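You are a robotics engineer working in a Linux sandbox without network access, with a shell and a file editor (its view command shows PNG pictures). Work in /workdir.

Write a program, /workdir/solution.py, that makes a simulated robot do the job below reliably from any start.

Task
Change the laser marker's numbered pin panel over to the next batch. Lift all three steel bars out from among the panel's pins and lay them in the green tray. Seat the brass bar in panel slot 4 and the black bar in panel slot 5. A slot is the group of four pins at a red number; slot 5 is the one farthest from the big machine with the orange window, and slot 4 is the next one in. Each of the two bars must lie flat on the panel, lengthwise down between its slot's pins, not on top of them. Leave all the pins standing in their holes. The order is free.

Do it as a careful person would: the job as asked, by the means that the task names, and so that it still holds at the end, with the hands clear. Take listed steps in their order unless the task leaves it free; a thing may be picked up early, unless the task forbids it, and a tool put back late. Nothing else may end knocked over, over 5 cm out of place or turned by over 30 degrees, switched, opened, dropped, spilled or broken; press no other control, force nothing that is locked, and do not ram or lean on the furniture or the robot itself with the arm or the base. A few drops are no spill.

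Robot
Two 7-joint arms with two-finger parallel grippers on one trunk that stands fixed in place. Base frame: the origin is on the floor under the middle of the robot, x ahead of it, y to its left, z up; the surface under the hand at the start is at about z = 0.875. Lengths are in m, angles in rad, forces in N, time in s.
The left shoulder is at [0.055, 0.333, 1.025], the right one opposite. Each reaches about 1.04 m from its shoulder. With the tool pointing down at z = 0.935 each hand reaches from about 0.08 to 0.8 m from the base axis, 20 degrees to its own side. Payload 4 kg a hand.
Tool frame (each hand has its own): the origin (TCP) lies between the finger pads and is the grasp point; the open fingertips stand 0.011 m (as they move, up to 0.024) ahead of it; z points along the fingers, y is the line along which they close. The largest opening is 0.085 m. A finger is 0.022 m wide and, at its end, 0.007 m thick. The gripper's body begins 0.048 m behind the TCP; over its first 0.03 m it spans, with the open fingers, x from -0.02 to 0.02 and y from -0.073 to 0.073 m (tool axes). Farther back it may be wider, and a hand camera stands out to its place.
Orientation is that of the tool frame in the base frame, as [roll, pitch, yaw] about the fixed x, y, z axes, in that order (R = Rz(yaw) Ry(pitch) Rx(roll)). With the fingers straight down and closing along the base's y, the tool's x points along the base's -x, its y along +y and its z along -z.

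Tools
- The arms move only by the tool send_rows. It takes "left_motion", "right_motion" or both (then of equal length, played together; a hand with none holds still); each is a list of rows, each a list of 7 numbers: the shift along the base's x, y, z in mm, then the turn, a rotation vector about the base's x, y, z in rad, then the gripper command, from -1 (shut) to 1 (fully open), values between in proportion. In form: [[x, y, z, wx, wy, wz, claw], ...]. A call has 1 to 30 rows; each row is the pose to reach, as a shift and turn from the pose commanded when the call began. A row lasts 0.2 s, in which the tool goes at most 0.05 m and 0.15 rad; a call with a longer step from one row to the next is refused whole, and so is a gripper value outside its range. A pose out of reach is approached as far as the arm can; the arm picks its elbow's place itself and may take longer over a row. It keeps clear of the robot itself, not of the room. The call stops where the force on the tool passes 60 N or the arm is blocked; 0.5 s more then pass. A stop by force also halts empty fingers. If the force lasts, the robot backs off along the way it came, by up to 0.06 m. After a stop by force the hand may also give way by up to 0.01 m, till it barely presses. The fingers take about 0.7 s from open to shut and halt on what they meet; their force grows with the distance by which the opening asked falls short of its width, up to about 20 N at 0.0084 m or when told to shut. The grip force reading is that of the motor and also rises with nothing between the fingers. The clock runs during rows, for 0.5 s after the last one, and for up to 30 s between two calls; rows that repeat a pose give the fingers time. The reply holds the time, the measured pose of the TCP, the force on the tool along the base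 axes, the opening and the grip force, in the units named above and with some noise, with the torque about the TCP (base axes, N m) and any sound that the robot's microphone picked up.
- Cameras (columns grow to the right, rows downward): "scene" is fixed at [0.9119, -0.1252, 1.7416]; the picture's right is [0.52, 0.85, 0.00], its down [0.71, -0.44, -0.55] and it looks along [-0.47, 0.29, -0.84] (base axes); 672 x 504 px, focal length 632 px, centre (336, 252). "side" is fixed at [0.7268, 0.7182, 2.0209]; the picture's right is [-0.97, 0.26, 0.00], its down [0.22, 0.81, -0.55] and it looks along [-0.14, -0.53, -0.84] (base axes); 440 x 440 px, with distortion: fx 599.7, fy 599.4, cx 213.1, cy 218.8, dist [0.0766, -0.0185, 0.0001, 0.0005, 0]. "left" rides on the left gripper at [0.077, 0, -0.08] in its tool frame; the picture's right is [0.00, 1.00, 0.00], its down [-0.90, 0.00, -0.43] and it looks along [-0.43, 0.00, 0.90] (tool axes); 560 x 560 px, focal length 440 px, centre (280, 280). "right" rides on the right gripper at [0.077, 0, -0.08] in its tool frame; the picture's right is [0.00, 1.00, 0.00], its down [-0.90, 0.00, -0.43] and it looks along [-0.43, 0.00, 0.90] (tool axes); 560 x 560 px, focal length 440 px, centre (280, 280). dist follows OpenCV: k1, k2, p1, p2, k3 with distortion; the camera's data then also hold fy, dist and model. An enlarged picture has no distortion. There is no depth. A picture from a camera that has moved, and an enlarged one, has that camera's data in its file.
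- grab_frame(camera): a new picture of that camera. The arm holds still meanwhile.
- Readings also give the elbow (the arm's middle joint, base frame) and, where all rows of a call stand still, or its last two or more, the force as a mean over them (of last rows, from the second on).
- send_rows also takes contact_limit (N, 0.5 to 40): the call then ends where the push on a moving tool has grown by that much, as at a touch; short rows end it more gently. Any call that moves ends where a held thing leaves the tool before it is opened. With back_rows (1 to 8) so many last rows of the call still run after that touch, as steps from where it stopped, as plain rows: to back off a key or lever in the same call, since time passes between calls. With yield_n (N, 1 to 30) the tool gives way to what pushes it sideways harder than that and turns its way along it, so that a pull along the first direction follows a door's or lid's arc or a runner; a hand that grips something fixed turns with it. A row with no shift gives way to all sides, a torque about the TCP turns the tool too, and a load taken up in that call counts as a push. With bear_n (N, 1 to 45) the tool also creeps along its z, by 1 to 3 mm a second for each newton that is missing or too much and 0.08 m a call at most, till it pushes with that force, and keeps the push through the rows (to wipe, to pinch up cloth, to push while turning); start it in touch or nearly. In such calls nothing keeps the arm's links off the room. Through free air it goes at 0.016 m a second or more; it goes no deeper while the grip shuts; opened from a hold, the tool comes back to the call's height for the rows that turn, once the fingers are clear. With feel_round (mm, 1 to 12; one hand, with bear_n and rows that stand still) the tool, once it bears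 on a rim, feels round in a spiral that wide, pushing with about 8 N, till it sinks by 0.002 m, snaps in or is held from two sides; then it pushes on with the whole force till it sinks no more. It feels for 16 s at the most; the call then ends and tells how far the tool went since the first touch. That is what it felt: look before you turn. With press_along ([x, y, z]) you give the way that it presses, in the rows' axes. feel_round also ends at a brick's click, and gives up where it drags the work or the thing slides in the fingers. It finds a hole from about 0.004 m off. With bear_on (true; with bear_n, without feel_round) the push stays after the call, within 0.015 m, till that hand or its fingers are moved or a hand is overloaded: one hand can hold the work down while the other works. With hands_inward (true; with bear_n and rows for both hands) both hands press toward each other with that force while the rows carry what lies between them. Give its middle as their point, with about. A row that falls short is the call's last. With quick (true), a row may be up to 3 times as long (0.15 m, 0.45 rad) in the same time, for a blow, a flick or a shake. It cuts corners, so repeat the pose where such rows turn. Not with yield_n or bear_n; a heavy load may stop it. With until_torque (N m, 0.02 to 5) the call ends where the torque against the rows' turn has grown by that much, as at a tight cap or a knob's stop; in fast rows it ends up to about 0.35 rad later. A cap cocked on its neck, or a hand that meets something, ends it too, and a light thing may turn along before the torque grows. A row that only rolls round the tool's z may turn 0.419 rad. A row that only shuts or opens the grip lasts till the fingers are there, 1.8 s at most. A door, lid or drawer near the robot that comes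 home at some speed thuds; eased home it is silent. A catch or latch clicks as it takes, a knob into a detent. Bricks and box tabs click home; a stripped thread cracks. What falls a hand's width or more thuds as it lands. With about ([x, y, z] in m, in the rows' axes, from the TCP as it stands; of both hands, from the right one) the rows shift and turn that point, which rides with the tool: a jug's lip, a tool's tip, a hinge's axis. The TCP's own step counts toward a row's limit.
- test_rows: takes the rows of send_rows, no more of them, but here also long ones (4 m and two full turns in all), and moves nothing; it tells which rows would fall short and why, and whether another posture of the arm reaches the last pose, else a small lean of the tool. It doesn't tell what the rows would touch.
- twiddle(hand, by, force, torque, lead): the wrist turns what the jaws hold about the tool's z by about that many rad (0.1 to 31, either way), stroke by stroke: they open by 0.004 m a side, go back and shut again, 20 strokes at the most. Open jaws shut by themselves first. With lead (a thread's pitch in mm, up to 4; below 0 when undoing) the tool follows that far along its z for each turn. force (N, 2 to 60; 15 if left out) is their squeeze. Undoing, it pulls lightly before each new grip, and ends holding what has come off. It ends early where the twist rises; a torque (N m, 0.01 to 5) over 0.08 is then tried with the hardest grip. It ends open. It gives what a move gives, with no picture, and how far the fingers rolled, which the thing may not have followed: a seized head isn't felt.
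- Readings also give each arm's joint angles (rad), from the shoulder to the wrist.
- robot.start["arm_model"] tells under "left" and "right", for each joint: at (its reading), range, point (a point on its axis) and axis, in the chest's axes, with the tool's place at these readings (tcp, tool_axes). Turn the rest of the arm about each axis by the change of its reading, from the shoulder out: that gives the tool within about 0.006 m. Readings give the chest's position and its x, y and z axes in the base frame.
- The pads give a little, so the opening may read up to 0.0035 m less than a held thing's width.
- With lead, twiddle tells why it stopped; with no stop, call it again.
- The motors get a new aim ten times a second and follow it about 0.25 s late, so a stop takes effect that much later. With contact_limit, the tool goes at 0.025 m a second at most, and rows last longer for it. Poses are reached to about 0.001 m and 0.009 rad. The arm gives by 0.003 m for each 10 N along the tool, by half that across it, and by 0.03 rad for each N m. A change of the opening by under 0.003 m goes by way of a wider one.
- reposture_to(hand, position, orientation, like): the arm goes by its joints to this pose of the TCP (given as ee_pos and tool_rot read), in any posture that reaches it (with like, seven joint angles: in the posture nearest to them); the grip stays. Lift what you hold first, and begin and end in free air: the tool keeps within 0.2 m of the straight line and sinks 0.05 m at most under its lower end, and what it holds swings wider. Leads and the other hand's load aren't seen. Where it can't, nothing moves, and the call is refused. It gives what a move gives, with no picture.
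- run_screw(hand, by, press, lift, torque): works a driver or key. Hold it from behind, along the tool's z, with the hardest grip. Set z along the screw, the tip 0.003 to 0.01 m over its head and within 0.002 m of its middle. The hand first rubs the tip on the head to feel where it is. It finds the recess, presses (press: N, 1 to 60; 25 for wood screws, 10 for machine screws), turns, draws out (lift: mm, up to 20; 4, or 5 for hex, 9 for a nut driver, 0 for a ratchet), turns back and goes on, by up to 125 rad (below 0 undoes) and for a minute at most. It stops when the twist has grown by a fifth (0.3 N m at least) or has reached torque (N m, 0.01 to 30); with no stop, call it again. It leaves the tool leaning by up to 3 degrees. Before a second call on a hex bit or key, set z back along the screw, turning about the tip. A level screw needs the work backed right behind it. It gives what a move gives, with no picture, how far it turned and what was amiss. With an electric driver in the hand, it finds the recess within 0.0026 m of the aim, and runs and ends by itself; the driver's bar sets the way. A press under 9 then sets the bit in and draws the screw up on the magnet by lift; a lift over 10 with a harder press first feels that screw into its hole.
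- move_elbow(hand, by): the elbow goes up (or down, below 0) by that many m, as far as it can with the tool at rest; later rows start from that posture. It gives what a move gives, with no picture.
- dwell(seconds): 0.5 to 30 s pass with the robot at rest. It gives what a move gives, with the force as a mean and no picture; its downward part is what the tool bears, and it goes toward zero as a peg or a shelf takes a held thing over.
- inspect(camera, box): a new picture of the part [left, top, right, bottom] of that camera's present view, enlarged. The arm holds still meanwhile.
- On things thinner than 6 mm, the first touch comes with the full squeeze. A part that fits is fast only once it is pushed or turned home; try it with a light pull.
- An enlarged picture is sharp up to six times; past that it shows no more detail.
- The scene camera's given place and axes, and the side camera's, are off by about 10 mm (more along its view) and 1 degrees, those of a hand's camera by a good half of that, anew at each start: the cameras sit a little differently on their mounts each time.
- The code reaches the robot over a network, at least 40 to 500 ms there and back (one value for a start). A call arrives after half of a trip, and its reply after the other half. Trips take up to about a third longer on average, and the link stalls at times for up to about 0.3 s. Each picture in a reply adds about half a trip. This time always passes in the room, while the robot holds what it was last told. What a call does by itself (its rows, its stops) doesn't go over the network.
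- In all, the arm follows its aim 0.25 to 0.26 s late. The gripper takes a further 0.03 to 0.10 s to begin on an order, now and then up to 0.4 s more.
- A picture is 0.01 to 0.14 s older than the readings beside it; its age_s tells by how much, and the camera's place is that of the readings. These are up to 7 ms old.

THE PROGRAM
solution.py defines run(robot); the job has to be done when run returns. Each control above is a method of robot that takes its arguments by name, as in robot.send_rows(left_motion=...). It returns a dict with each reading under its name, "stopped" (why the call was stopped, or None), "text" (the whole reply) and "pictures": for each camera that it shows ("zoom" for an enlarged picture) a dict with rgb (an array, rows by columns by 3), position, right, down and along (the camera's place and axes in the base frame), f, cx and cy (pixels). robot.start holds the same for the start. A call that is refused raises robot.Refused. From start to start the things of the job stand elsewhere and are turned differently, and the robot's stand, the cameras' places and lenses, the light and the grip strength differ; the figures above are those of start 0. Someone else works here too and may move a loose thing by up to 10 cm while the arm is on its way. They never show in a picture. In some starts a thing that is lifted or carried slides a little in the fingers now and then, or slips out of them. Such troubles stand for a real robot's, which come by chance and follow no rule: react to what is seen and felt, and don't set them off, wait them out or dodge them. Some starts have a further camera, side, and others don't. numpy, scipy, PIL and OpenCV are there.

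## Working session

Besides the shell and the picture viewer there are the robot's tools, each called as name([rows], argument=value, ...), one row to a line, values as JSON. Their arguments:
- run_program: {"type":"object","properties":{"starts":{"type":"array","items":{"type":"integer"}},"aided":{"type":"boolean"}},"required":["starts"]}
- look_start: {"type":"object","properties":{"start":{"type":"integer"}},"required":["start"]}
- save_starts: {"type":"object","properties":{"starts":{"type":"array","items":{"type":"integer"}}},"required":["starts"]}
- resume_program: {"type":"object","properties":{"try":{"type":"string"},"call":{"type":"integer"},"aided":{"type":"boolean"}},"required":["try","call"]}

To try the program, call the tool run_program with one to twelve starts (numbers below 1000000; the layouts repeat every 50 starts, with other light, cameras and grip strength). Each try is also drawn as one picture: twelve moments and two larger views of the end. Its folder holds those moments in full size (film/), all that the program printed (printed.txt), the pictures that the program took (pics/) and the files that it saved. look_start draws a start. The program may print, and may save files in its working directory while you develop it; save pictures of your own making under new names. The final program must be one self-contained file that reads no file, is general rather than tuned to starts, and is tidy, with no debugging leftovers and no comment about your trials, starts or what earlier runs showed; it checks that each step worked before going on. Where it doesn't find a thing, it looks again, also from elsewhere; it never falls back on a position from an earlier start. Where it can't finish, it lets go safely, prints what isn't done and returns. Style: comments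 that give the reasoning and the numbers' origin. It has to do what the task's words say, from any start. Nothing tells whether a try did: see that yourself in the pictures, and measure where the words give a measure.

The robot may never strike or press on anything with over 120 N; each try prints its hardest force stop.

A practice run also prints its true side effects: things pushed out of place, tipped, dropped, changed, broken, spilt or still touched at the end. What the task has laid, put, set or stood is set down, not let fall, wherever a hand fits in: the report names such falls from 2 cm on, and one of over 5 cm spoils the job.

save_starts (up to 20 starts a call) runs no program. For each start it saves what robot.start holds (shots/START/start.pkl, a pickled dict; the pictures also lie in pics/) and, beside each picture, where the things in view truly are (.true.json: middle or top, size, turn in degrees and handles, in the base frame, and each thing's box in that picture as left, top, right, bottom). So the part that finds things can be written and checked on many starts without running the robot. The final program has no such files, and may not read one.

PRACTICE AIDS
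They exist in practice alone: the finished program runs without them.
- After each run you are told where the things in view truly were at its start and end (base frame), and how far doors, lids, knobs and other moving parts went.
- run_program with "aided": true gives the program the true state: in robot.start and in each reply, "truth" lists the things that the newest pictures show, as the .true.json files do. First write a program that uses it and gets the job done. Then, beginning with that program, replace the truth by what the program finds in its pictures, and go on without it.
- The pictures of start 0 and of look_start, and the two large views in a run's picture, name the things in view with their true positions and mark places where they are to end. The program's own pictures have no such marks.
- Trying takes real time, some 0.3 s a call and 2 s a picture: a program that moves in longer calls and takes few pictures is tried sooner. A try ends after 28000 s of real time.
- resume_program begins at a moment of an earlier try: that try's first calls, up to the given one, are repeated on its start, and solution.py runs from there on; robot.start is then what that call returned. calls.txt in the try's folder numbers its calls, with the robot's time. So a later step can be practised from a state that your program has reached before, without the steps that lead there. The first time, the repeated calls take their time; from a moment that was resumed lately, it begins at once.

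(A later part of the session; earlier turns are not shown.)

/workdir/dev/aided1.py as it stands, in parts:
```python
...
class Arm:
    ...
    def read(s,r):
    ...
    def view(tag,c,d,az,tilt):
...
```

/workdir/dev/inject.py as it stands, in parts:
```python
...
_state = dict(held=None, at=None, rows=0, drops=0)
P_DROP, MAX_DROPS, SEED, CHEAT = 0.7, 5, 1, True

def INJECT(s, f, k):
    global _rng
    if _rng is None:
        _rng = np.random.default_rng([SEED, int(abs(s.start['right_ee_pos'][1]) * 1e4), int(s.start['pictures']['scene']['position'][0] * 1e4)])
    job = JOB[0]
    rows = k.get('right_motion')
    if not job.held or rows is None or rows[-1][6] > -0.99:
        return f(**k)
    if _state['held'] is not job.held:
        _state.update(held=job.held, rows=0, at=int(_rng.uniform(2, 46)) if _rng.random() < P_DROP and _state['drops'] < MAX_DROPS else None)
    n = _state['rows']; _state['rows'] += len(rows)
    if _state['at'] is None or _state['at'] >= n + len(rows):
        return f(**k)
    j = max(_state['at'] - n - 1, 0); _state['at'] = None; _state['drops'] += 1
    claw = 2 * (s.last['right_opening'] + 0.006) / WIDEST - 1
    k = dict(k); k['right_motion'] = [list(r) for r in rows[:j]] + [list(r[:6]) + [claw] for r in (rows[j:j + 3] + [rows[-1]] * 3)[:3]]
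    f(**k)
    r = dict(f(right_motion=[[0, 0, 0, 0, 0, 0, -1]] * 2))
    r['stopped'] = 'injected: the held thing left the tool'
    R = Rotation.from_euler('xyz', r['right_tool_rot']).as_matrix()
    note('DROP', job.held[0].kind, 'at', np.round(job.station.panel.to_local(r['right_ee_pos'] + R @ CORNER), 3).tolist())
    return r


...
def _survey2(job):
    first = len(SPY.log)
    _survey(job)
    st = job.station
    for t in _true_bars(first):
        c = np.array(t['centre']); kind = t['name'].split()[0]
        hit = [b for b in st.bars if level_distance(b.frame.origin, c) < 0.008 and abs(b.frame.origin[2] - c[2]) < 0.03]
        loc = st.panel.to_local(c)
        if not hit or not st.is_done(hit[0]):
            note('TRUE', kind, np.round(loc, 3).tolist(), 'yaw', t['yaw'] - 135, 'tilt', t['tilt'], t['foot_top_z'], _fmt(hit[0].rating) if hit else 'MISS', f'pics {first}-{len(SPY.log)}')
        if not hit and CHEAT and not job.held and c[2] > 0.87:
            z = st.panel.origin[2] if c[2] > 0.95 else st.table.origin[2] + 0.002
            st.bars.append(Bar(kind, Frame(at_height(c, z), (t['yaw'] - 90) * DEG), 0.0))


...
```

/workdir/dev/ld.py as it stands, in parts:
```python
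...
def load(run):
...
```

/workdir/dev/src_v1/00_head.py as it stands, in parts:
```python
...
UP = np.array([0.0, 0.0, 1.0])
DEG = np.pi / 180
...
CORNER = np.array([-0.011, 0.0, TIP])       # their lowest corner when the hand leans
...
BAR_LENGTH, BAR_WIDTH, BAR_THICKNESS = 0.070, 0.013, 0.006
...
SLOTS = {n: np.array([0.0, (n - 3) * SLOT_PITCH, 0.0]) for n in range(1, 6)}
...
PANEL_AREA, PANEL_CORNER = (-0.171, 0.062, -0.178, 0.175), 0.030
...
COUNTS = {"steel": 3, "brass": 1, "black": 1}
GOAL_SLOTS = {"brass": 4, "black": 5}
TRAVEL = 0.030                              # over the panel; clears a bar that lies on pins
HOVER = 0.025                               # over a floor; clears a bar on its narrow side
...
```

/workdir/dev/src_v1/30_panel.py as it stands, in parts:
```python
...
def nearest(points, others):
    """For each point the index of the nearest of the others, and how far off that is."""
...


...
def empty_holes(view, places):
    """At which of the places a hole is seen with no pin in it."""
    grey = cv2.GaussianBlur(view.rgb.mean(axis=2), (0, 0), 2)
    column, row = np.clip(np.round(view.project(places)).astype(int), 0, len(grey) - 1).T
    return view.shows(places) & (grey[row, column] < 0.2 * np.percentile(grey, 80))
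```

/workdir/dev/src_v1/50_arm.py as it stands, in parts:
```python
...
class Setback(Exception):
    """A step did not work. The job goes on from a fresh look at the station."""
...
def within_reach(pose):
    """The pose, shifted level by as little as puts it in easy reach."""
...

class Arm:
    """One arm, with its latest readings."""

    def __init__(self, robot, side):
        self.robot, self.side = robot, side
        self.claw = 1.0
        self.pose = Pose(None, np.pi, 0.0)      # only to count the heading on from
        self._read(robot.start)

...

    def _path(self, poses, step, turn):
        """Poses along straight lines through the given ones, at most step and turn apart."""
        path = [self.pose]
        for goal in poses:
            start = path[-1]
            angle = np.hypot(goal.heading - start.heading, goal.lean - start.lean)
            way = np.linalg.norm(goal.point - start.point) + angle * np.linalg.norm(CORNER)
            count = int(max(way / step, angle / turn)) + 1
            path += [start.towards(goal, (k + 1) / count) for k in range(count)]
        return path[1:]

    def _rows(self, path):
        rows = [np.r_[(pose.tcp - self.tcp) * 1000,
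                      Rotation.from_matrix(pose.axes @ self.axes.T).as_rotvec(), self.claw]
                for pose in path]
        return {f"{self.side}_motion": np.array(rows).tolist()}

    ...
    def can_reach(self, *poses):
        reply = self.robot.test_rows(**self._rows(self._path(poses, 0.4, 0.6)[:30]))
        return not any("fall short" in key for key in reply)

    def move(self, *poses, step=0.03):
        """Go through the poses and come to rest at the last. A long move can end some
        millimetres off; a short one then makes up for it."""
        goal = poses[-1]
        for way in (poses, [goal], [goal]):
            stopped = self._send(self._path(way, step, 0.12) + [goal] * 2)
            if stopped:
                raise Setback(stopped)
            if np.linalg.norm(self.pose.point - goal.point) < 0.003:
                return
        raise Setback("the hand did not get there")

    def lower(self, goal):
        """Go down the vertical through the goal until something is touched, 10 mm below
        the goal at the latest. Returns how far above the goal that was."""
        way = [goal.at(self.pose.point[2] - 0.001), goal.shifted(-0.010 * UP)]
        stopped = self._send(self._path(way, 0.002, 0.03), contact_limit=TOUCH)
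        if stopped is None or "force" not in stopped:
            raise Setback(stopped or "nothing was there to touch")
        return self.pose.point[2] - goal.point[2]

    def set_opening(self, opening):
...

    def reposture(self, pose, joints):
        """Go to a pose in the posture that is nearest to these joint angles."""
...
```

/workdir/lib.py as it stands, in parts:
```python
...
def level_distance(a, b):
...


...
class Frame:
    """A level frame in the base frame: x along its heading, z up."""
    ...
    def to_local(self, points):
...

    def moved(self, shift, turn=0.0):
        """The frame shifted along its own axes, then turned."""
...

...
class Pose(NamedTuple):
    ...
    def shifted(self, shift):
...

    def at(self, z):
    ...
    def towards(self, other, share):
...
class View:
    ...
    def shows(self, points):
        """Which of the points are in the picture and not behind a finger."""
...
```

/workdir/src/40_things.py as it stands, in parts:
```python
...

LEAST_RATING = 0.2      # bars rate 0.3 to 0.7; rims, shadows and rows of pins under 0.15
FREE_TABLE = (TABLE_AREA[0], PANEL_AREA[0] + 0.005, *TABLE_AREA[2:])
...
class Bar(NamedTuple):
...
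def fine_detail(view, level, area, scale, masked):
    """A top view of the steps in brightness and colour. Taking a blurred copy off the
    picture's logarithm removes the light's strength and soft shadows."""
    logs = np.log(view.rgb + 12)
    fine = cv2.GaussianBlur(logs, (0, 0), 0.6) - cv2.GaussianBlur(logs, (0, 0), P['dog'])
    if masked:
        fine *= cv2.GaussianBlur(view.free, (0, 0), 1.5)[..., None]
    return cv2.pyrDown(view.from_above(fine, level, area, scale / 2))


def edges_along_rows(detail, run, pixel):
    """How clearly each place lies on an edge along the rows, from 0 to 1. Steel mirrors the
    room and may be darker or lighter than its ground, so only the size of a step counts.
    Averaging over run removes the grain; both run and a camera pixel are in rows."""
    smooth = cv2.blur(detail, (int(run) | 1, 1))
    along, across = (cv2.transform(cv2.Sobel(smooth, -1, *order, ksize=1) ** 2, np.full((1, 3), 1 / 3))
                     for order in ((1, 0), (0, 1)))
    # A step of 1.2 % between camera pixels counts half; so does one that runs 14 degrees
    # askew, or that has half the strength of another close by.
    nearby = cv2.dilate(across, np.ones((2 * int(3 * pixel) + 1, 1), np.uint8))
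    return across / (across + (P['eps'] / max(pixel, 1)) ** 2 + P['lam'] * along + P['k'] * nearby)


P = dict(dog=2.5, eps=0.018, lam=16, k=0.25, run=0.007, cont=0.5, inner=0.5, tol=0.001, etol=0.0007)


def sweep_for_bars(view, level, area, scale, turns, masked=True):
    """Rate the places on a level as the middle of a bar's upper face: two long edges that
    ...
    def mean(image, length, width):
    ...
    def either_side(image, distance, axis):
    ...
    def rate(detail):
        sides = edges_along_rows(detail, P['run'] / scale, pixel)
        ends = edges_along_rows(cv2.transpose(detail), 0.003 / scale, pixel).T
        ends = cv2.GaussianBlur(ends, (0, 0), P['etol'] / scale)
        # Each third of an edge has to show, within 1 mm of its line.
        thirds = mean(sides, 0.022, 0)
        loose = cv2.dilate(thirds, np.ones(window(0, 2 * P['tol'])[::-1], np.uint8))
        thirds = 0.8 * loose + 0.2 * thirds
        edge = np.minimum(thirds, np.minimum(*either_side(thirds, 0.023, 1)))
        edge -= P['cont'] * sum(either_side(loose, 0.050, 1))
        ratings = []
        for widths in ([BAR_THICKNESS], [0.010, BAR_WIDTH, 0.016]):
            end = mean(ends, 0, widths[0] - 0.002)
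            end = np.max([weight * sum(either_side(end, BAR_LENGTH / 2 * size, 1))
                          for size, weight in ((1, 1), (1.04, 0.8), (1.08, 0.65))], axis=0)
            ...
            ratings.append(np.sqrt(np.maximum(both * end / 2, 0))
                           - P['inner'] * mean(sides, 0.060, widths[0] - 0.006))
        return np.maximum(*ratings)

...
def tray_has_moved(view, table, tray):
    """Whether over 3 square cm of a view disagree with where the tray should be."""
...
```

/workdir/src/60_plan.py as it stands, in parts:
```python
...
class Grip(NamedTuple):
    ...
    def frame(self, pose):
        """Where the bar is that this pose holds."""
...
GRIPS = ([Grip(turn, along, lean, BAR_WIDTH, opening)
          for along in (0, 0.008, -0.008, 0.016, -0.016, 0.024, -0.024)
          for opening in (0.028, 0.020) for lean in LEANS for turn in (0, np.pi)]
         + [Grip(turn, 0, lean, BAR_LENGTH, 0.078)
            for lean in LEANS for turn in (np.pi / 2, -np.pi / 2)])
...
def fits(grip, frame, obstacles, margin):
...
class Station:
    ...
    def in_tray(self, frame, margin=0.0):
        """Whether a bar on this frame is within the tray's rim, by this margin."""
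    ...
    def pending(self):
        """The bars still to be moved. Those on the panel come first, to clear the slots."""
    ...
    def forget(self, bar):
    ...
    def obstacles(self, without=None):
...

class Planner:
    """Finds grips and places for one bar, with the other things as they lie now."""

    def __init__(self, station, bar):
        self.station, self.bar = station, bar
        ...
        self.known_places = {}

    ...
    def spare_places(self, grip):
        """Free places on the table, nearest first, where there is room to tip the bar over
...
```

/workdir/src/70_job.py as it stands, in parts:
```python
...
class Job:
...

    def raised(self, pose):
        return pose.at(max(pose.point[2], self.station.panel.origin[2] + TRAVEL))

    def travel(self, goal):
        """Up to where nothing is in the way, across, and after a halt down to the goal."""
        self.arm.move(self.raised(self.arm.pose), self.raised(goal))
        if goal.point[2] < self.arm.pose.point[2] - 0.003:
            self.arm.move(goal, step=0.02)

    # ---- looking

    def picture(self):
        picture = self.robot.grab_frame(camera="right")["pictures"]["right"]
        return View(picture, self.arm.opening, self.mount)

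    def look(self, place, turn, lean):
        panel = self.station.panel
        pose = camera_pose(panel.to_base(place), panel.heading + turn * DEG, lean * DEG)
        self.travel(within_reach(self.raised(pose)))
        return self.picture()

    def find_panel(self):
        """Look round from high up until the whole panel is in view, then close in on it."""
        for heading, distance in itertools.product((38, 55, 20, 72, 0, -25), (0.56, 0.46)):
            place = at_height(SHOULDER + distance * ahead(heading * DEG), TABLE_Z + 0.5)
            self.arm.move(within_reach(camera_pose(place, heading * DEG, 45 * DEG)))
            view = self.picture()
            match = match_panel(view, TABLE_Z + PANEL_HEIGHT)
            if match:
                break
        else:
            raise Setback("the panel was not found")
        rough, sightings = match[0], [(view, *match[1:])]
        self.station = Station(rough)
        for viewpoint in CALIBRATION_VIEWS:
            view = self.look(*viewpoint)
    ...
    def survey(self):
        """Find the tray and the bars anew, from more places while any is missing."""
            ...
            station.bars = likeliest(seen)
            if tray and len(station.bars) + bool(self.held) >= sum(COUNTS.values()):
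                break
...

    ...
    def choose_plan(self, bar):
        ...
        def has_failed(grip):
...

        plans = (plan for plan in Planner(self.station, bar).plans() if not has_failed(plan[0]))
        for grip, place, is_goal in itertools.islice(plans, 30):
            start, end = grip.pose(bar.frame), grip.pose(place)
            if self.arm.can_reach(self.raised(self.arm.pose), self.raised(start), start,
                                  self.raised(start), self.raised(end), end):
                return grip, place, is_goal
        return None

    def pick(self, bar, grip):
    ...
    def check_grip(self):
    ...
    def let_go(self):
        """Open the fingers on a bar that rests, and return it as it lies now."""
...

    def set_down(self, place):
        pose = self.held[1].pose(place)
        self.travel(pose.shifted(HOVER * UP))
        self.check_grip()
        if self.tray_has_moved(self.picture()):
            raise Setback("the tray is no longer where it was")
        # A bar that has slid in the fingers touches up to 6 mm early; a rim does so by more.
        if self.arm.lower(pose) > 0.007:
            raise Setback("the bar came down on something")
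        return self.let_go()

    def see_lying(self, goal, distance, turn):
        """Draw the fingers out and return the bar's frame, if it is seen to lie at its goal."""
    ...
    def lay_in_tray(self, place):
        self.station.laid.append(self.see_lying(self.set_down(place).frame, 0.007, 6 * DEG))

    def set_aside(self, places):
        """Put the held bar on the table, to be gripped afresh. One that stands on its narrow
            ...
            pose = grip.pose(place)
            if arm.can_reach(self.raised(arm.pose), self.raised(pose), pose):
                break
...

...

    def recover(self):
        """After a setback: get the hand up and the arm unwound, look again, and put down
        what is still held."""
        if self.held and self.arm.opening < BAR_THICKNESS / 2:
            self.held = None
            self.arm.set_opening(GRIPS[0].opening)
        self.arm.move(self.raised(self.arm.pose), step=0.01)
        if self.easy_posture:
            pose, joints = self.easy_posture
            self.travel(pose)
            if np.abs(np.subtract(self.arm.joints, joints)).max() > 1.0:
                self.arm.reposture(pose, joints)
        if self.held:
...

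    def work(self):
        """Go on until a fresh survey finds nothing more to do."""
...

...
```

View /workdir/m1.png

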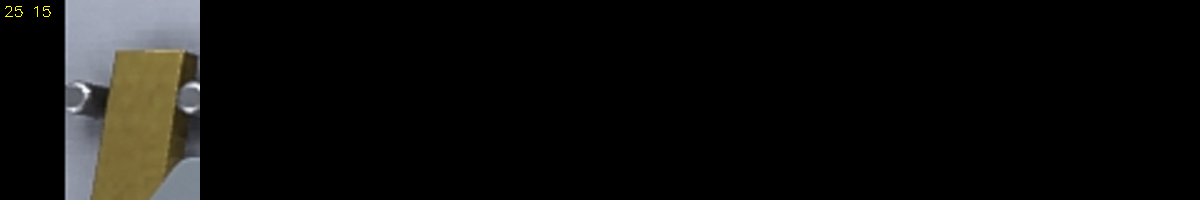

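```bash
cd /workdir && python - <<'E'
p='src/40_things.py'; s=open(p).read()
s=s.replace("P['dog']","2.5").replace("(P['eps'] / max(pixel, 1)) ** 2 + P['lam'] * along + P['k'] * nearby)","(0.018 / max(pixel, 1)) ** 2 + 16 * along + nearby / 4)")
s=s.replace("A step of 1.2 % between camera pixels counts half; so does one that runs 14 degrees\n    # askew, or that has half the strength of another close by.","A change of 1.8 % over two pixels counts half, so that grain stays below; so does a\n    # step that runs 14 degrees askew, or that has half the strength of another close by.")
s=s.replace("P = dict(dog=2.5, eps=0.018, lam=16, k=0.25, run=0.007, cont=0.5, inner=0.5, tol=0.001, etol=0.0007)\n\n\n","")
s=s.replace("P['run']","0.007").replace("P['etol']","0.0007").replace("2 * P['tol']","0.002").replace("P['cont'] * sum(either_side(loose, 0.050, 1))","sum(either_side(loose, 0.050, 1)) / 2").replace("- P['inner'] * mean(sides, 0.060, widths[0] - 0.006))","- mean(sides, 0.060, widths[0] - 0.006) / 2)")
s=s.replace("LEAST_RATING = 0.2      # bars rate 0.3 to 0.7; rims, shadows and rows of pins under 0.15","""LEAST_RATING = 0.21     # rims, shadows and rows of pins rate up to 0.19
SURE_RATING = 0.27      # flat bars in plain view rate 0.3 to 0.5""")
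assert "P['" not in s
open(p,'w').write(s)

p='src/30_panel.py'; s=open(p).read()
s=s.replace('''    """At which of the places a hole is seen with no pin in it."""
''','''    """At which of the places a hole is seen with no pin in it. That is only told from
    within 17 degrees of straight above, since a pin's side may be as dark as a hole."""
    rays = places - view.place
    steep = np.hypot(rays[:, 0], rays[:, 1]) < -np.tan(17 * DEG) * rays[:, 2]
''').replace("return view.shows(places) & (grey","return steep & view.shows(places) & (grey")
open(p,'w').write(s)

p='src/00_head.py'; s=open(p).read()
s=s.replace("TRAVEL = 0.030                              # over the panel; clears a bar that lies on pins","TRAVEL = 0.032                              # over panel or table; clears pins, knob and bars")
open(p,'w').write(s)

p='src/50_arm.py'; s=open(p).read()
a=s.index('    def _path'); b=s.index('    def _rows')
s=s[:a]+s[b:]
s=s.replace('class Arm:','''def path_through(poses, step, turn):
    """Poses on straight lines from the first through the others, at most step and turn apart."""
    path = []
    for start, goal in zip(poses, poses[1:]):
        angle = np.hypot(goal.heading - start.heading, goal.lean - start.lean)
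        way = np.linalg.norm(goal.point - start.point) + angle * np.linalg.norm(CORNER)
        count = int(max(way / step, angle / turn)) + 1
        path += [start.towards(goal, (k + 1) / count) for k in range(count)]
    return path


class Arm:''')
s=s.replace("self._path(poses, 0.4, 0.6)[:30]","path_through([self.pose, *poses], 0.4, 0.6)[:30]").replace("self._path(way, step, 0.12)","path_through([self.pose, *way], step, 0.12)").replace("self._path(way, 0.002, 0.03)","path_through([self.pose, *way], 0.002, 0.03)")
open(p,'w').write(s)

p='src/60_plan.py'; s=open(p).read()
s=s.replace('''

class Planner:''','''
    def raised(self, pose):
        """The pose, lifted to where nothing of the station is in the way."""
        return pose.at(max(pose.point[2], self.panel.origin[2] + TRAVEL))

    def way(self, start, goal, grip=None):
        """The poses that lead from start to above the goal. With a grip a bar is carried,
        and like any loose part it is kept low, so that it has not far to fall."""
        high = [self.raised(start), self.raised(goal)]
        on_panel = [pose.point[2] > self.panel.origin[2] - 0.010 for pose in (start, goal)]
        if grip is None or all(on_panel):
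            return high
        low = self.table.origin[2] + TRAVEL + 0.002
        ways = [[start.at(low), goal.at(low)]]
        if any(on_panel):
            # Change height 25 mm off the panel's edge, over the barest table on the way.
            upper, lower = (start, goal) if on_panel[0] else (goal, start)
            things = self.obstacles()[len(self.fixtures):]

            def cost(step):
                bare = nearest(step.point[None], things)[1][0]
                return (level_distance(upper.point, step.point) + level_distance(step.point, lower.point)
                        + 3 * max(0.06 - bare, 0) + 0.3 * self.in_tray(grip.frame(step), -0.04))

            steps = [grip.pose(self.table.moved([PANEL_AREA[0] - 0.060, y, 0], -grip.turn))
                     for y in np.linspace(-0.12, 0.12, 13)]
            ways = [[self.raised(upper), self.raised(step), step.at(low), lower.at(low)]
                    for step in sorted(steps, key=cost)]
            ways = [way if on_panel[0] else way[::-1] for way in ways]
        return next((way for way in ways if all(
            fits(grip, grip.frame(pose), self.fixtures, 0.008)
            for pose in path_through(way, 0.02, 0.1))), high)


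class Planner:''')
open(p,'w').write(s)

p='src/70_job.py'; s=open(p).read()
a=s.index('    def raised'); b=s.index('    # ---- looking')
s=s[:a]+'''    def travel(self, goal):
        """Up, across, and after a halt down to the goal, unless that is close below."""
        self.arm.move(*self.station.way(self.arm.pose, goal, self.held and self.held[1]))
        if goal.point[2] < self.arm.pose.point[2] - 0.013:
            self.arm.move(goal, step=0.02)

    def unwind(self):
        """The elbow wanders from move to move, till a joint is at its end. Go back to a
        posture that is known to be good; returns False if the arm was there already."""
        pose, joints = self.easy_posture

        def is_wound():
            return np.abs(np.subtract(self.arm.joints, joints)).max() > 0.4

        if not is_wound():
            return False
        self.travel(pose)
        if is_wound():
            self.arm.reposture(pose, joints)
        return True

'''+s[b:]
s=s.replace("self.travel(within_reach(self.raised(pose)))","self.travel(within_reach(self.station.raised(pose)))")
s=s.replace("if tray and len(station.bars) + bool(self.held) >= sum(COUNTS.values()):","sure = sum(bar.rating > SURE_RATING for bar in station.bars)\n            if tray and sure + bool(self.held) >= sum(COUNTS.values()):")
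s=s.replace('''        plans = (plan for plan in Planner(self.station, bar).plans() if not has_failed(plan[0]))
        for grip, place, is_goal in itertools.islice(plans, 30):
            start, end = grip.pose(bar.frame), grip.pose(place)
            if self.arm.can_reach(self.raised(self.arm.pose), self.raised(start), start,
                                  self.raised(start), self.raised(end), end):
                return grip, place, is_goal
        return None
''','''        def can_follow(grip, place):
            start, end = grip.pose(bar.frame), grip.pose(place)
            return self.arm.can_reach(*station.way(self.arm.pose, start), start,
                                      *station.way(start, end, grip), end)

        station = self.station
        plans = (plan for plan in Planner(station, bar).plans() if not has_failed(plan[0]))
        for grip, place, is_goal in itertools.islice(plans, 30):
            if can_follow(grip, place) or self.unwind() and can_follow(grip, place):
                return grip, place, is_goal
        return None
''')
s=s.replace('''    def set_down(self, place):
        pose = self.held[1].pose(place)
        self.travel(pose.shifted(HOVER * UP))
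        self.check_grip()
        if self.tray_has_moved(self.picture()):
            raise Setback("the tray is no longer where it was")
        # A bar that has slid in the fingers touches up to 6 mm early; a rim does so by more.
        if self.arm.lower(pose) > 0.007:
            raise Setback("the bar came down on something")
        return self.let_go()
''','''    def set_down(self, place):
        """Lower the held bar onto a place. Returns how far above it that met something."""
        pose = self.held[1].pose(place)
        self.travel(pose.shifted(HOVER * UP))
        self.check_grip()
        if self.tray_has_moved(self.picture()):
            self.survey()
            raise Setback("the tray was no longer where it had been")
        return self.arm.lower(pose)
''')
s=s.replace('''        self.station.laid.append(self.see_lying(self.set_down(place).frame, 0.007, 6 * DEG))
''','''        # A bar that has slid in the fingers touches up to 6 mm early; a rim does so by more.
        if self.set_down(place) > 0.007:
            raise Setback("the bar came down on something in the tray")
        self.station.laid.append(self.see_lying(self.let_go().frame, 0.007, 6 * DEG))
''')
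s=s.replace("if arm.can_reach(self.raised(arm.pose), self.raised(pose), pose):","if arm.can_reach(*self.station.way(arm.pose, pose, grip), pose):")
s=s.replace('''        self.set_down(place)
        if on_edge:''','''        self.set_down(place)
        self.let_go()
        if on_edge:''')
a=s.index('    def recover'); b=s.index('    def work')
s=s[:a]+'''    def recover(self):
        """After a setback: put down what is still held, and get the hand up and unwound."""
        if self.held and self.arm.opening < BAR_THICKNESS / 2:
            self.held = None
            self.arm.set_opening(GRIPS[0].opening)
        if self.held:
            self.set_aside(Planner(self.station, self.held[0]).spare_places(self.held[1]))
        self.arm.move(self.station.raised(self.arm.pose), step=0.01)
        if self.easy_posture:
            self.unwind()

'''+s[b:]
open(p,'w').write(s)
p='dev/inject.py'; s=open(p).read()
s=s.replace("if not hit and CHEAT and not job.held and c[2] > 0.87:","if not hit and CHEAT and not job.held and c[2] > 0.87 and abs(t['tilt'] - 90) > 45:").replace("SEED, CHEAT = 0.7, 5, 1, True","SEED, CHEAT = 0.7, 6, 2, False")
s=s.replace("if not job.held or rows","if not job.held or rows")
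open(p,'w').write(s)
E
grep -n "raised" src/70_job.py; ./build.sh dev dev/inject.py && python - <<'E'
import sys,time; sys.path[:0]=['/workdir/dev']
from ld import *
for run,tray in (('009_start26',([0.397, -0.0574, 0.8755],111)),('009_start14',([0.65, -0.185, 0.8751],147)),('009_start19',([0.633, -0.109, 0.8751],42))):
    log,V,st=load(run)
    st.tray=Frame(tray[0],tray[1]*DEG)
    st.bars=[Bar('steel',st.panel.moved(SLOTS[n]),.5) for n in (2,3,4)]+[Bar('brass',st.table.moved([-.265,.107,.002]),.5),Bar('black',st.table.moved([-.265,0.01,.002]),.5)]
    print(run,np.round(st.table.to_local(st.tray.origin),3))
    for i in range(5):
        b=st.pending()[0]; t=time.time()
        g,pl,goal=next(Planner(st,b).plans()); st.forget(b); t1=time.time()
        w=st.way(g.pose(b.frame),g.pose(pl),g)
        print(b.kind,goal,round(t1-t,1),round(time.time()-t1,2),[(np.round(st.panel.to_local(p.point),2).tolist(),round(p.heading/DEG)) for p in w[1:]])
        st.bars.append(b._replace(frame=pl)); st.laid.append(pl)
E
```

```text
74:        self.travel(within_reach(self.station.raised(pose)))
315:        self.arm.move(self.station.raised(self.arm.pose), step=0.01)
009_start26 [-0.445  0.036  0.   ]
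steel True 4.8 0.13 [([-0.23, -0.06, 0.03], 45), ([-0.23, -0.06, -0.05], 45), ([-0.43, 0.08, -0.05], 126)]
steel True 1.4 0.12 [([-0.23, -0.06, 0.03], 45), ([-0.23, -0.06, -0.05], 45), ([-0.45, -0.01, -0.05], 96)]
steel True 1.0 0.13 [([-0.23, -0.06, 0.03], 45), ([-0.23, -0.06, -0.05], 45), ([-0.46, 0.04, -0.05], 126)]
brass True 0.3 0.05 [([-0.23, 0.1, -0.05], 45), ([-0.23, 0.1, 0.03], 45), ([0.0, 0.07, 0.03], 45)]
black True 0.2 0.06 [([-0.23, 0.02, -0.05], 45), ([-0.23, 0.02, 0.03], 45), ([0.0, 0.14, 0.03], 45)]
009_start14 [-0.306 -0.133 -0.   ]
steel True 4.7 0.1 [([-0.23, -0.08, 0.03], 45), ([-0.23, -0.08, -0.05], 45), ([-0.31, -0.13, -0.05], 57)]
steel True 1.2 0.09 [([-0.23, -0.06, 0.03], 45), ([-0.23, -0.06, -0.05], 45), ([-0.29, -0.19, -0.05], 57)]
steel True 0.9 0.06 [([-0.23, -0.04, 0.03], 45), ([-0.23, -0.04, -0.05], 45), ([-0.32, -0.07, -0.05], 57)]
brass True 0.2 0.05 [([-0.23, 0.1, -0.05], 45), ([-0.23, 0.1, 0.03], 45), ([0.0, 0.07, 0.03], 45)]
black True 0.2 0.05 [([-0.23, 0.02, -0.05], 45), ([-0.23, 0.02, 0.03], 45), ([0.0, 0.14, 0.03], 45)]
009_start19 [-0.264 -0.117  0.   ]
steel True 3.3 1.28 [([-0.26, -0.12, 0.03], 102)]
steel True 0.8 0.15 [([-0.23, -0.02, 0.03], 45), ([-0.23, -0.02, -0.05], 45), ([-0.32, -0.11, -0.05], -48)]
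steel True 1.0 0.11 [([-0.23, -0.02, 0.03], 45), ([-0.23, -0.02, -0.05], 45), ([-0.22, -0.12, -0.05], 87)]
brass True 0.2 0.09 [([-0.23, 0.1, -0.05], 45), ([-0.23, 0.1, 0.03], 45), ([0.0, 0.07, 0.03], 45)]
black True 0.2 0.05 [([-0.23, 0.02, -0.05], 45), ([-0.23, 0.02, 0.03], 45), ([0.0, 0.14, 0.03], 45)]
```

```bash
cd /workdir && ls -la . src dev && cat build.sh && wc -l src/* && cat dev/inject.py dev/wrap.py dev/story.sh
```

```text
.:
total 4024
drwxr-xr-x  8 agent agent    4096 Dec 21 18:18 .
drwxr-xr-x 22 root  root     4096 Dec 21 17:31 ..
-rwxr-xr-x  1 agent agent     281 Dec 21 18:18 build.sh
drwxr-xr-x  3 agent agent    4096 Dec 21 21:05 dev
-rw-r--r--  1 agent agent   62179 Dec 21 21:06 lib.py
-rw-r--r--  1 agent agent   36484 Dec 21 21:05 m1.png
-rw-r--r--  1 agent agent 3903744 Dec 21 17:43 m2.png
drwxr-xr-x  2 agent agent    4096 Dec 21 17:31 pics
drwxr-xr-x 33 agent agent    4096 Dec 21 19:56 runs
drwxr-xr-x 32 agent agent    4096 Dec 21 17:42 shots
-rw-r--r--  1 agent agent   69182 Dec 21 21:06 solution.py
drwxr-xr-x  2 agent agent    4096 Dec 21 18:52 src
drwxr-xr-x  3 agent agent    4096 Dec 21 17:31 start0
-rw-r--r--  1 agent agent     594 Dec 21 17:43 summ.py

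dev:
total 427984
drwxr-xr-x 3 agent agent      4096 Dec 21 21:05 .
drwxr-xr-x 8 agent agent      4096 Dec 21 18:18 ..
-rw-r--r-- 1 agent agent       509 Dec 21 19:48 a1.py
-rw-r--r-- 1 agent agent       789 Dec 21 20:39 a2.py
-rw-r--r-- 1 agent agent      1515 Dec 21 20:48 a3.py
-rw-r--r-- 1 agent agent       328 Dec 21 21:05 a4.py
-rw-r--r-- 1 agent agent      7059 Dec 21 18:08 aided1.py
-rw-r--r-- 1 agent agent      3675 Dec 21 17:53 ba.py
-rw-r--r-- 1 agent agent  35865617 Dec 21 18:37 cases.pkl
-rw-r--r-- 1 agent agent      4359 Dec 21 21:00 ev.py
-rw-r--r-- 1 agent agent       320 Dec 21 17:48 g.py
-rw-r--r-- 1 agent agent       224 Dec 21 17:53 he0.npy
-rw-r--r-- 1 agent agent      3190 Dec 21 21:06 inject.py
-rw-r--r-- 1 agent agent       557 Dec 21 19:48 ld.py
-rw-r--r-- 1 agent agent      1423 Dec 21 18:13 meas.py
-rw-r--r-- 1 agent agent       844 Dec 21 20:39 mkset.py
-rw-r--r-- 1 agent agent       709 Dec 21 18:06 mont.py
-rw-r--r-- 1 agent agent      2190 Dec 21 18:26 probe2.py
-rw-r--r-- 1 agent agent 402254867 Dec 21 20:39 set.pkl
drwxr-xr-x 2 agent agent      4096 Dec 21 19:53 src_v1
-rwxr-xr-x 1 agent agent       618 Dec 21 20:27 story.sh
-rw-r--r-- 1 agent agent      2042 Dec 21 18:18 t1.py
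-rw-r--r-- 1 agent agent       479 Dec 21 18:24 t2.py
-rw-r--r-- 1 agent agent      1291 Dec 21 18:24 t3.py
-rw-r--r-- 1 agent agent      1300 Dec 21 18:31 t4.py
-rw-r--r-- 1 agent agent       802 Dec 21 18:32 t5.py
-rw-r--r-- 1 agent agent       198 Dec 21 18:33 t6.py
-rw-r--r-- 1 agent agent      2003 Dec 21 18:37 t7.py
-rw-r--r-- 1 agent agent       237 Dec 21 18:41 t8.py
-rw-r--r-- 1 agent agent      1778 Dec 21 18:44 t9.py
-rw-r--r-- 1 agent agent      3813 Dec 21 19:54 wrap.py

src:
total 88
drwxr-xr-x 2 agent agent  4096 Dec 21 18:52 .
drwxr-xr-x 8 agent agent  4096 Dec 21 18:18 ..
-rw-r--r-- 1 agent agent  2937 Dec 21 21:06 00_head.py
-rw-r--r-- 1 agent agent  5116 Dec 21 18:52 10_geometry.py
-rw-r--r-- 1 agent agent  3287 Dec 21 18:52 20_camera.py
-rw-r--r-- 1 agent agent  5998 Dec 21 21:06 30_panel.py
-rw-r--r-- 1 agent agent  9854 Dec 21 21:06 40_things.py
-rw-r--r-- 1 agent agent  4679 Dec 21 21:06 50_arm.py
-rw-r--r-- 1 agent agent 13307 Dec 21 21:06 60_plan.py
-rw-r--r-- 1 agent agent 17001 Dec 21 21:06 70_job.py
#!/bin/bash
# build.sh [dev]: join the parts; with dev, append the logging wrapper
cd /workdir; cat src/[0-9]*.py > lib.py
if [ "$1" = lib ]; then exit; fi
cp lib.py solution.py
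if [ -n "$1" ]; then cat dev/wrap.py >> solution.py; fi
if [ -n "$2" ]; then cat $2 >> solution.py; fi
   57 src/00_head.py
  128 src/10_geometry.py
   60 src/20_camera.py
  115 src/30_panel.py
  192 src/40_things.py
  108 src/50_arm.py
  265 src/60_plan.py
  369 src/70_job.py
 1294 total


# ---- development only: open the fingers by chance during a carry, to practise the recovery
_rng = None
_state = dict(held=None, at=None, rows=0, drops=0)
P_DROP, MAX_DROPS, SEED, CHEAT = 0.7, 6, 2, False


def INJECT(s, f, k):
    global _rng
    if _rng is None:
        _rng = np.random.default_rng([SEED, int(abs(s.start['right_ee_pos'][1]) * 1e4), int(s.start['pictures']['scene']['position'][0] * 1e4)])
    job = JOB[0]
    rows = k.get('right_motion')
    if not job.held or rows is None or rows[-1][6] > -0.99:
        return f(**k)
    if _state['held'] is not job.held:
        _state.update(held=job.held, rows=0, at=int(_rng.uniform(2, 46)) if _rng.random() < P_DROP and _state['drops'] < MAX_DROPS else None)
    n = _state['rows']; _state['rows'] += len(rows)
    if _state['at'] is None or _state['at'] >= n + len(rows):
        return f(**k)
    j = max(_state['at'] - n - 1, 0); _state['at'] = None; _state['drops'] += 1
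    claw = 2 * (s.last['right_opening'] + 0.006) / WIDEST - 1
    k = dict(k); k['right_motion'] = [list(r) for r in rows[:j]] + [list(r[:6]) + [claw] for r in (rows[j:j + 3] + [rows[-1]] * 3)[:3]]
    f(**k)
    r = dict(f(right_motion=[[0, 0, 0, 0, 0, 0, -1]] * 2))
    r['stopped'] = 'injected: the held thing left the tool'
    R = Rotation.from_euler('xyz', r['right_tool_rot']).as_matrix()
    note('DROP', job.held[0].kind, 'at', np.round(job.station.panel.to_local(r['right_ee_pos'] + R @ CORNER), 3).tolist())
    return r


def _true_bars(first):
    out = []
    for e in SPY.log[first:]:
        for t in (e['truth'].get('things', []) if isinstance(e['truth'], dict) else e['truth'] or []):
            if t['name'].endswith(' bar') and not any(np.linalg.norm(np.subtract(t['centre'], o['centre'])) < 0.003 for o in out):
                out.append(t)
    return out


_survey = Job.survey


def _survey2(job):
    first = len(SPY.log)
    _survey(job)
    st = job.station
    for t in _true_bars(first):
        c = np.array(t['centre']); kind = t['name'].split()[0]
        hit = [b for b in st.bars if level_distance(b.frame.origin, c) < 0.008 and abs(b.frame.origin[2] - c[2]) < 0.03]
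        loc = st.panel.to_local(c)
        if not hit or not st.is_done(hit[0]):
            note('TRUE', kind, np.round(loc, 3).tolist(), 'yaw', t['yaw'] - 135, 'tilt', t['tilt'], t['foot_top_z'], _fmt(hit[0].rating) if hit else 'MISS', f'pics {first}-{len(SPY.log)}')
        if not hit and CHEAT and not job.held and c[2] > 0.87 and abs(t['tilt'] - 90) > 45:
            z = st.panel.origin[2] if c[2] > 0.95 else st.table.origin[2] + 0.002
            st.bars.append(Bar(kind, Frame(at_height(c, z), (t['yaw'] - 90) * DEG), 0.0))


Job.survey = _survey2
_measure = measure_bar


def measure_bar(view, expected, masked=True):
    r = _measure(view, expected, masked)
    if r is None and CHEAT and masked:
        for t in _true_bars(len(SPY.log) - 1):
            if level_distance(t['centre'], expected.origin) < 0.008:
                note('HOVERMISS', f'pic {len(SPY.log) - 1}')
                return Frame(at_height(t['centre'], expected.origin[2]), expected.heading + wrap((t['yaw'] - 90) * DEG - expected.heading, np.pi))
    return r


# ---- development wrapper (not part of the final program)
import pickle as _pickle
_run = run
INJECT = None
JOB = []
_init = Job.__init__
Job.__init__ = lambda j, r: (JOB.append(j), _init(j, r))[1]


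class _Spy:
    def __init__(s, robot):
        s._r = robot; s.log = []; s.last = robot.start; s.truth = robot.start.get('truth'); s.lines = []; s.n = 0
        s.start = robot.start; s.Refused = robot.Refused

    def __getattr__(s, name):
        f = getattr(s._r, name)

        def call(**k):
            r = (INJECT(s, f, k) if INJECT and name == 'send_rows' else f(**k)); s.n += 1
            if 'right_ee_pos' in r: s.last = r
            s.truth = r.get('truth', s.truth)
            for p in r.get('pictures', {}).values():
                s.log.append(dict(pic=p, truth=s.truth, opening=s.last['right_opening'], n=s.n, time=s.last['time'],
                                  tcp=s.last['right_ee_pos'], rot=s.last['right_tool_rot']))
            l = s.last
            if name in ('grab_frame', 'inspect'):
                s.lines.append(f"{s.n} pic {len(s.log) - 1}")
            elif name == 'test_rows':
                s.lines.append(f"{s.n} test " + r['text'][:400].replace('\n', ' '))
            else:
                R = Rotation.from_euler('xyz', l['right_tool_rot']).as_matrix(); p = l['right_ee_pos'] + R @ CORNER
                h = np.arctan2(R[1, 1], R[0, 1]) + np.pi / 2
                s.lines.append(f"{s.n} {l['time']:.1f} {name[:4]}{len(k.get('right_motion', []))} {np.round(p, 4).tolist()} h{wrap(h) / DEG:.1f} l{np.arccos(-R[2, 2]) / DEG:.1f} op{l['right_opening']} g{l['right_gripper_force']} F{l['right_wrist_force']} j{np.round(l['right_joint angles'], 1).tolist()} "
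                               + (l['stopped'] or '')[:110] + ' '.join(q + str(v)[:150] for q, v in l.items() if 'reach' in q or 'hear' in q))
            return r
        return call


def note(*a):
    SPY.lines.append('# ' + ' '.join(str(x) for x in a))


def _fmt(v):
    if isinstance(v, Frame): return f"F({np.round(v.origin, 4).tolist()},{v.heading / DEG:.1f})"
    if isinstance(v, Bar): return f"{v.kind}{_fmt(v.frame)}r{v.rating:.2f}"
    if isinstance(v, Grip): return f"G(t{v.turn / DEG:.0f} a{v.along} l{v.lean / DEG:.0f} o{v.opening})"
    if isinstance(v, Pose): return f"P({np.round(v.point, 4).tolist()},{v.heading / DEG:.1f},{v.lean / DEG:.0f})"
    if isinstance(v, View): return 'V'
    if isinstance(v, float): return f"{v:.4f}"
    if isinstance(v, (list, tuple)): return '[' + ' '.join(_fmt(x) for x in v) + ']'
    if isinstance(v, np.ndarray): return str(np.round(v, 4).tolist()) if v.size < 7 else f"arr{v.shape}"
    return str(v)[:40]


def _trace(owner, name, after=None):
    f = owner[name] if isinstance(owner, dict) else getattr(owner, name)

    def g(*a, **k):
        try:
            r = f(*a, **k)
        except Exception as e:
            note(name, 'RAISED', repr(e)[:120]); raise
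        note(name, _fmt(a if isinstance(owner, dict) else a[1:]) if after is None else after(a[0]), '->', _fmt(r))
        return r
    if isinstance(owner, dict): owner[name] = g
    else: setattr(owner, name, g)


for _n in ('choose_plan', 'pick', 'let_go', 'aim_at_slot', 'see_lying', 'set_aside'): _trace(Job, _n)
_trace(Job, 'survey', lambda j: 'tray ' + _fmt(j.station.tray) + _fmt(j.station.bars) + f' pending {len(j.station.pending())}')
_trace(Job, 'find_panel', lambda j: (_pickle.dump((j.mount, j.station.panel.origin, j.station.panel.heading), open('cal.pkl', 'wb')), _fmt([j.mount, j.station.panel]))[1])
_trace(Arm, 'lower')
_trace(globals(), 'measure_bar')


def run(robot):
    global SPY
    SPY = _Spy(robot)
    try:
        _run(SPY)
    finally:
        open('trace.txt', 'w').write('\n'.join(SPY.lines) + '\n')
        _pickle.dump(SPY.log, open('log.pkl', 'wb'))
#!/bin/bash
# story.sh run : compact story of falls and recoveries
grep -E '^# (DROP|TRUE|HOVERMISS|choose_plan|.*RAISED|let_go)|heardthud|stopped in row.*held thing' /workdir/runs/$1/trace.txt | awk '
/^# TRUE/ { if ($0 ~ /tilt 0 / && $0 !~ /MISS/ && !drop) next; key=$3 $4 $5 $6; if (key in seen && $0 !~ /MISS/) next; seen[key]=1 }
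/^# DROP/ || /held thing/ {drop=1}
/RAISED.*(injected|held thing)/ {next}
/^[0-9]/ { if ($0 !~ /held thing/) next; print "REAL SLIP", $1, $4, $5, $6; next }
/^# let_go/ {next}
{print}' | sed -E 's/^# //; s/choose_plan //; s/([0-9]\.[0-9]{3})[0-9]/\1/g; s/, /,/g' | cut -c1-${2:-150}
```

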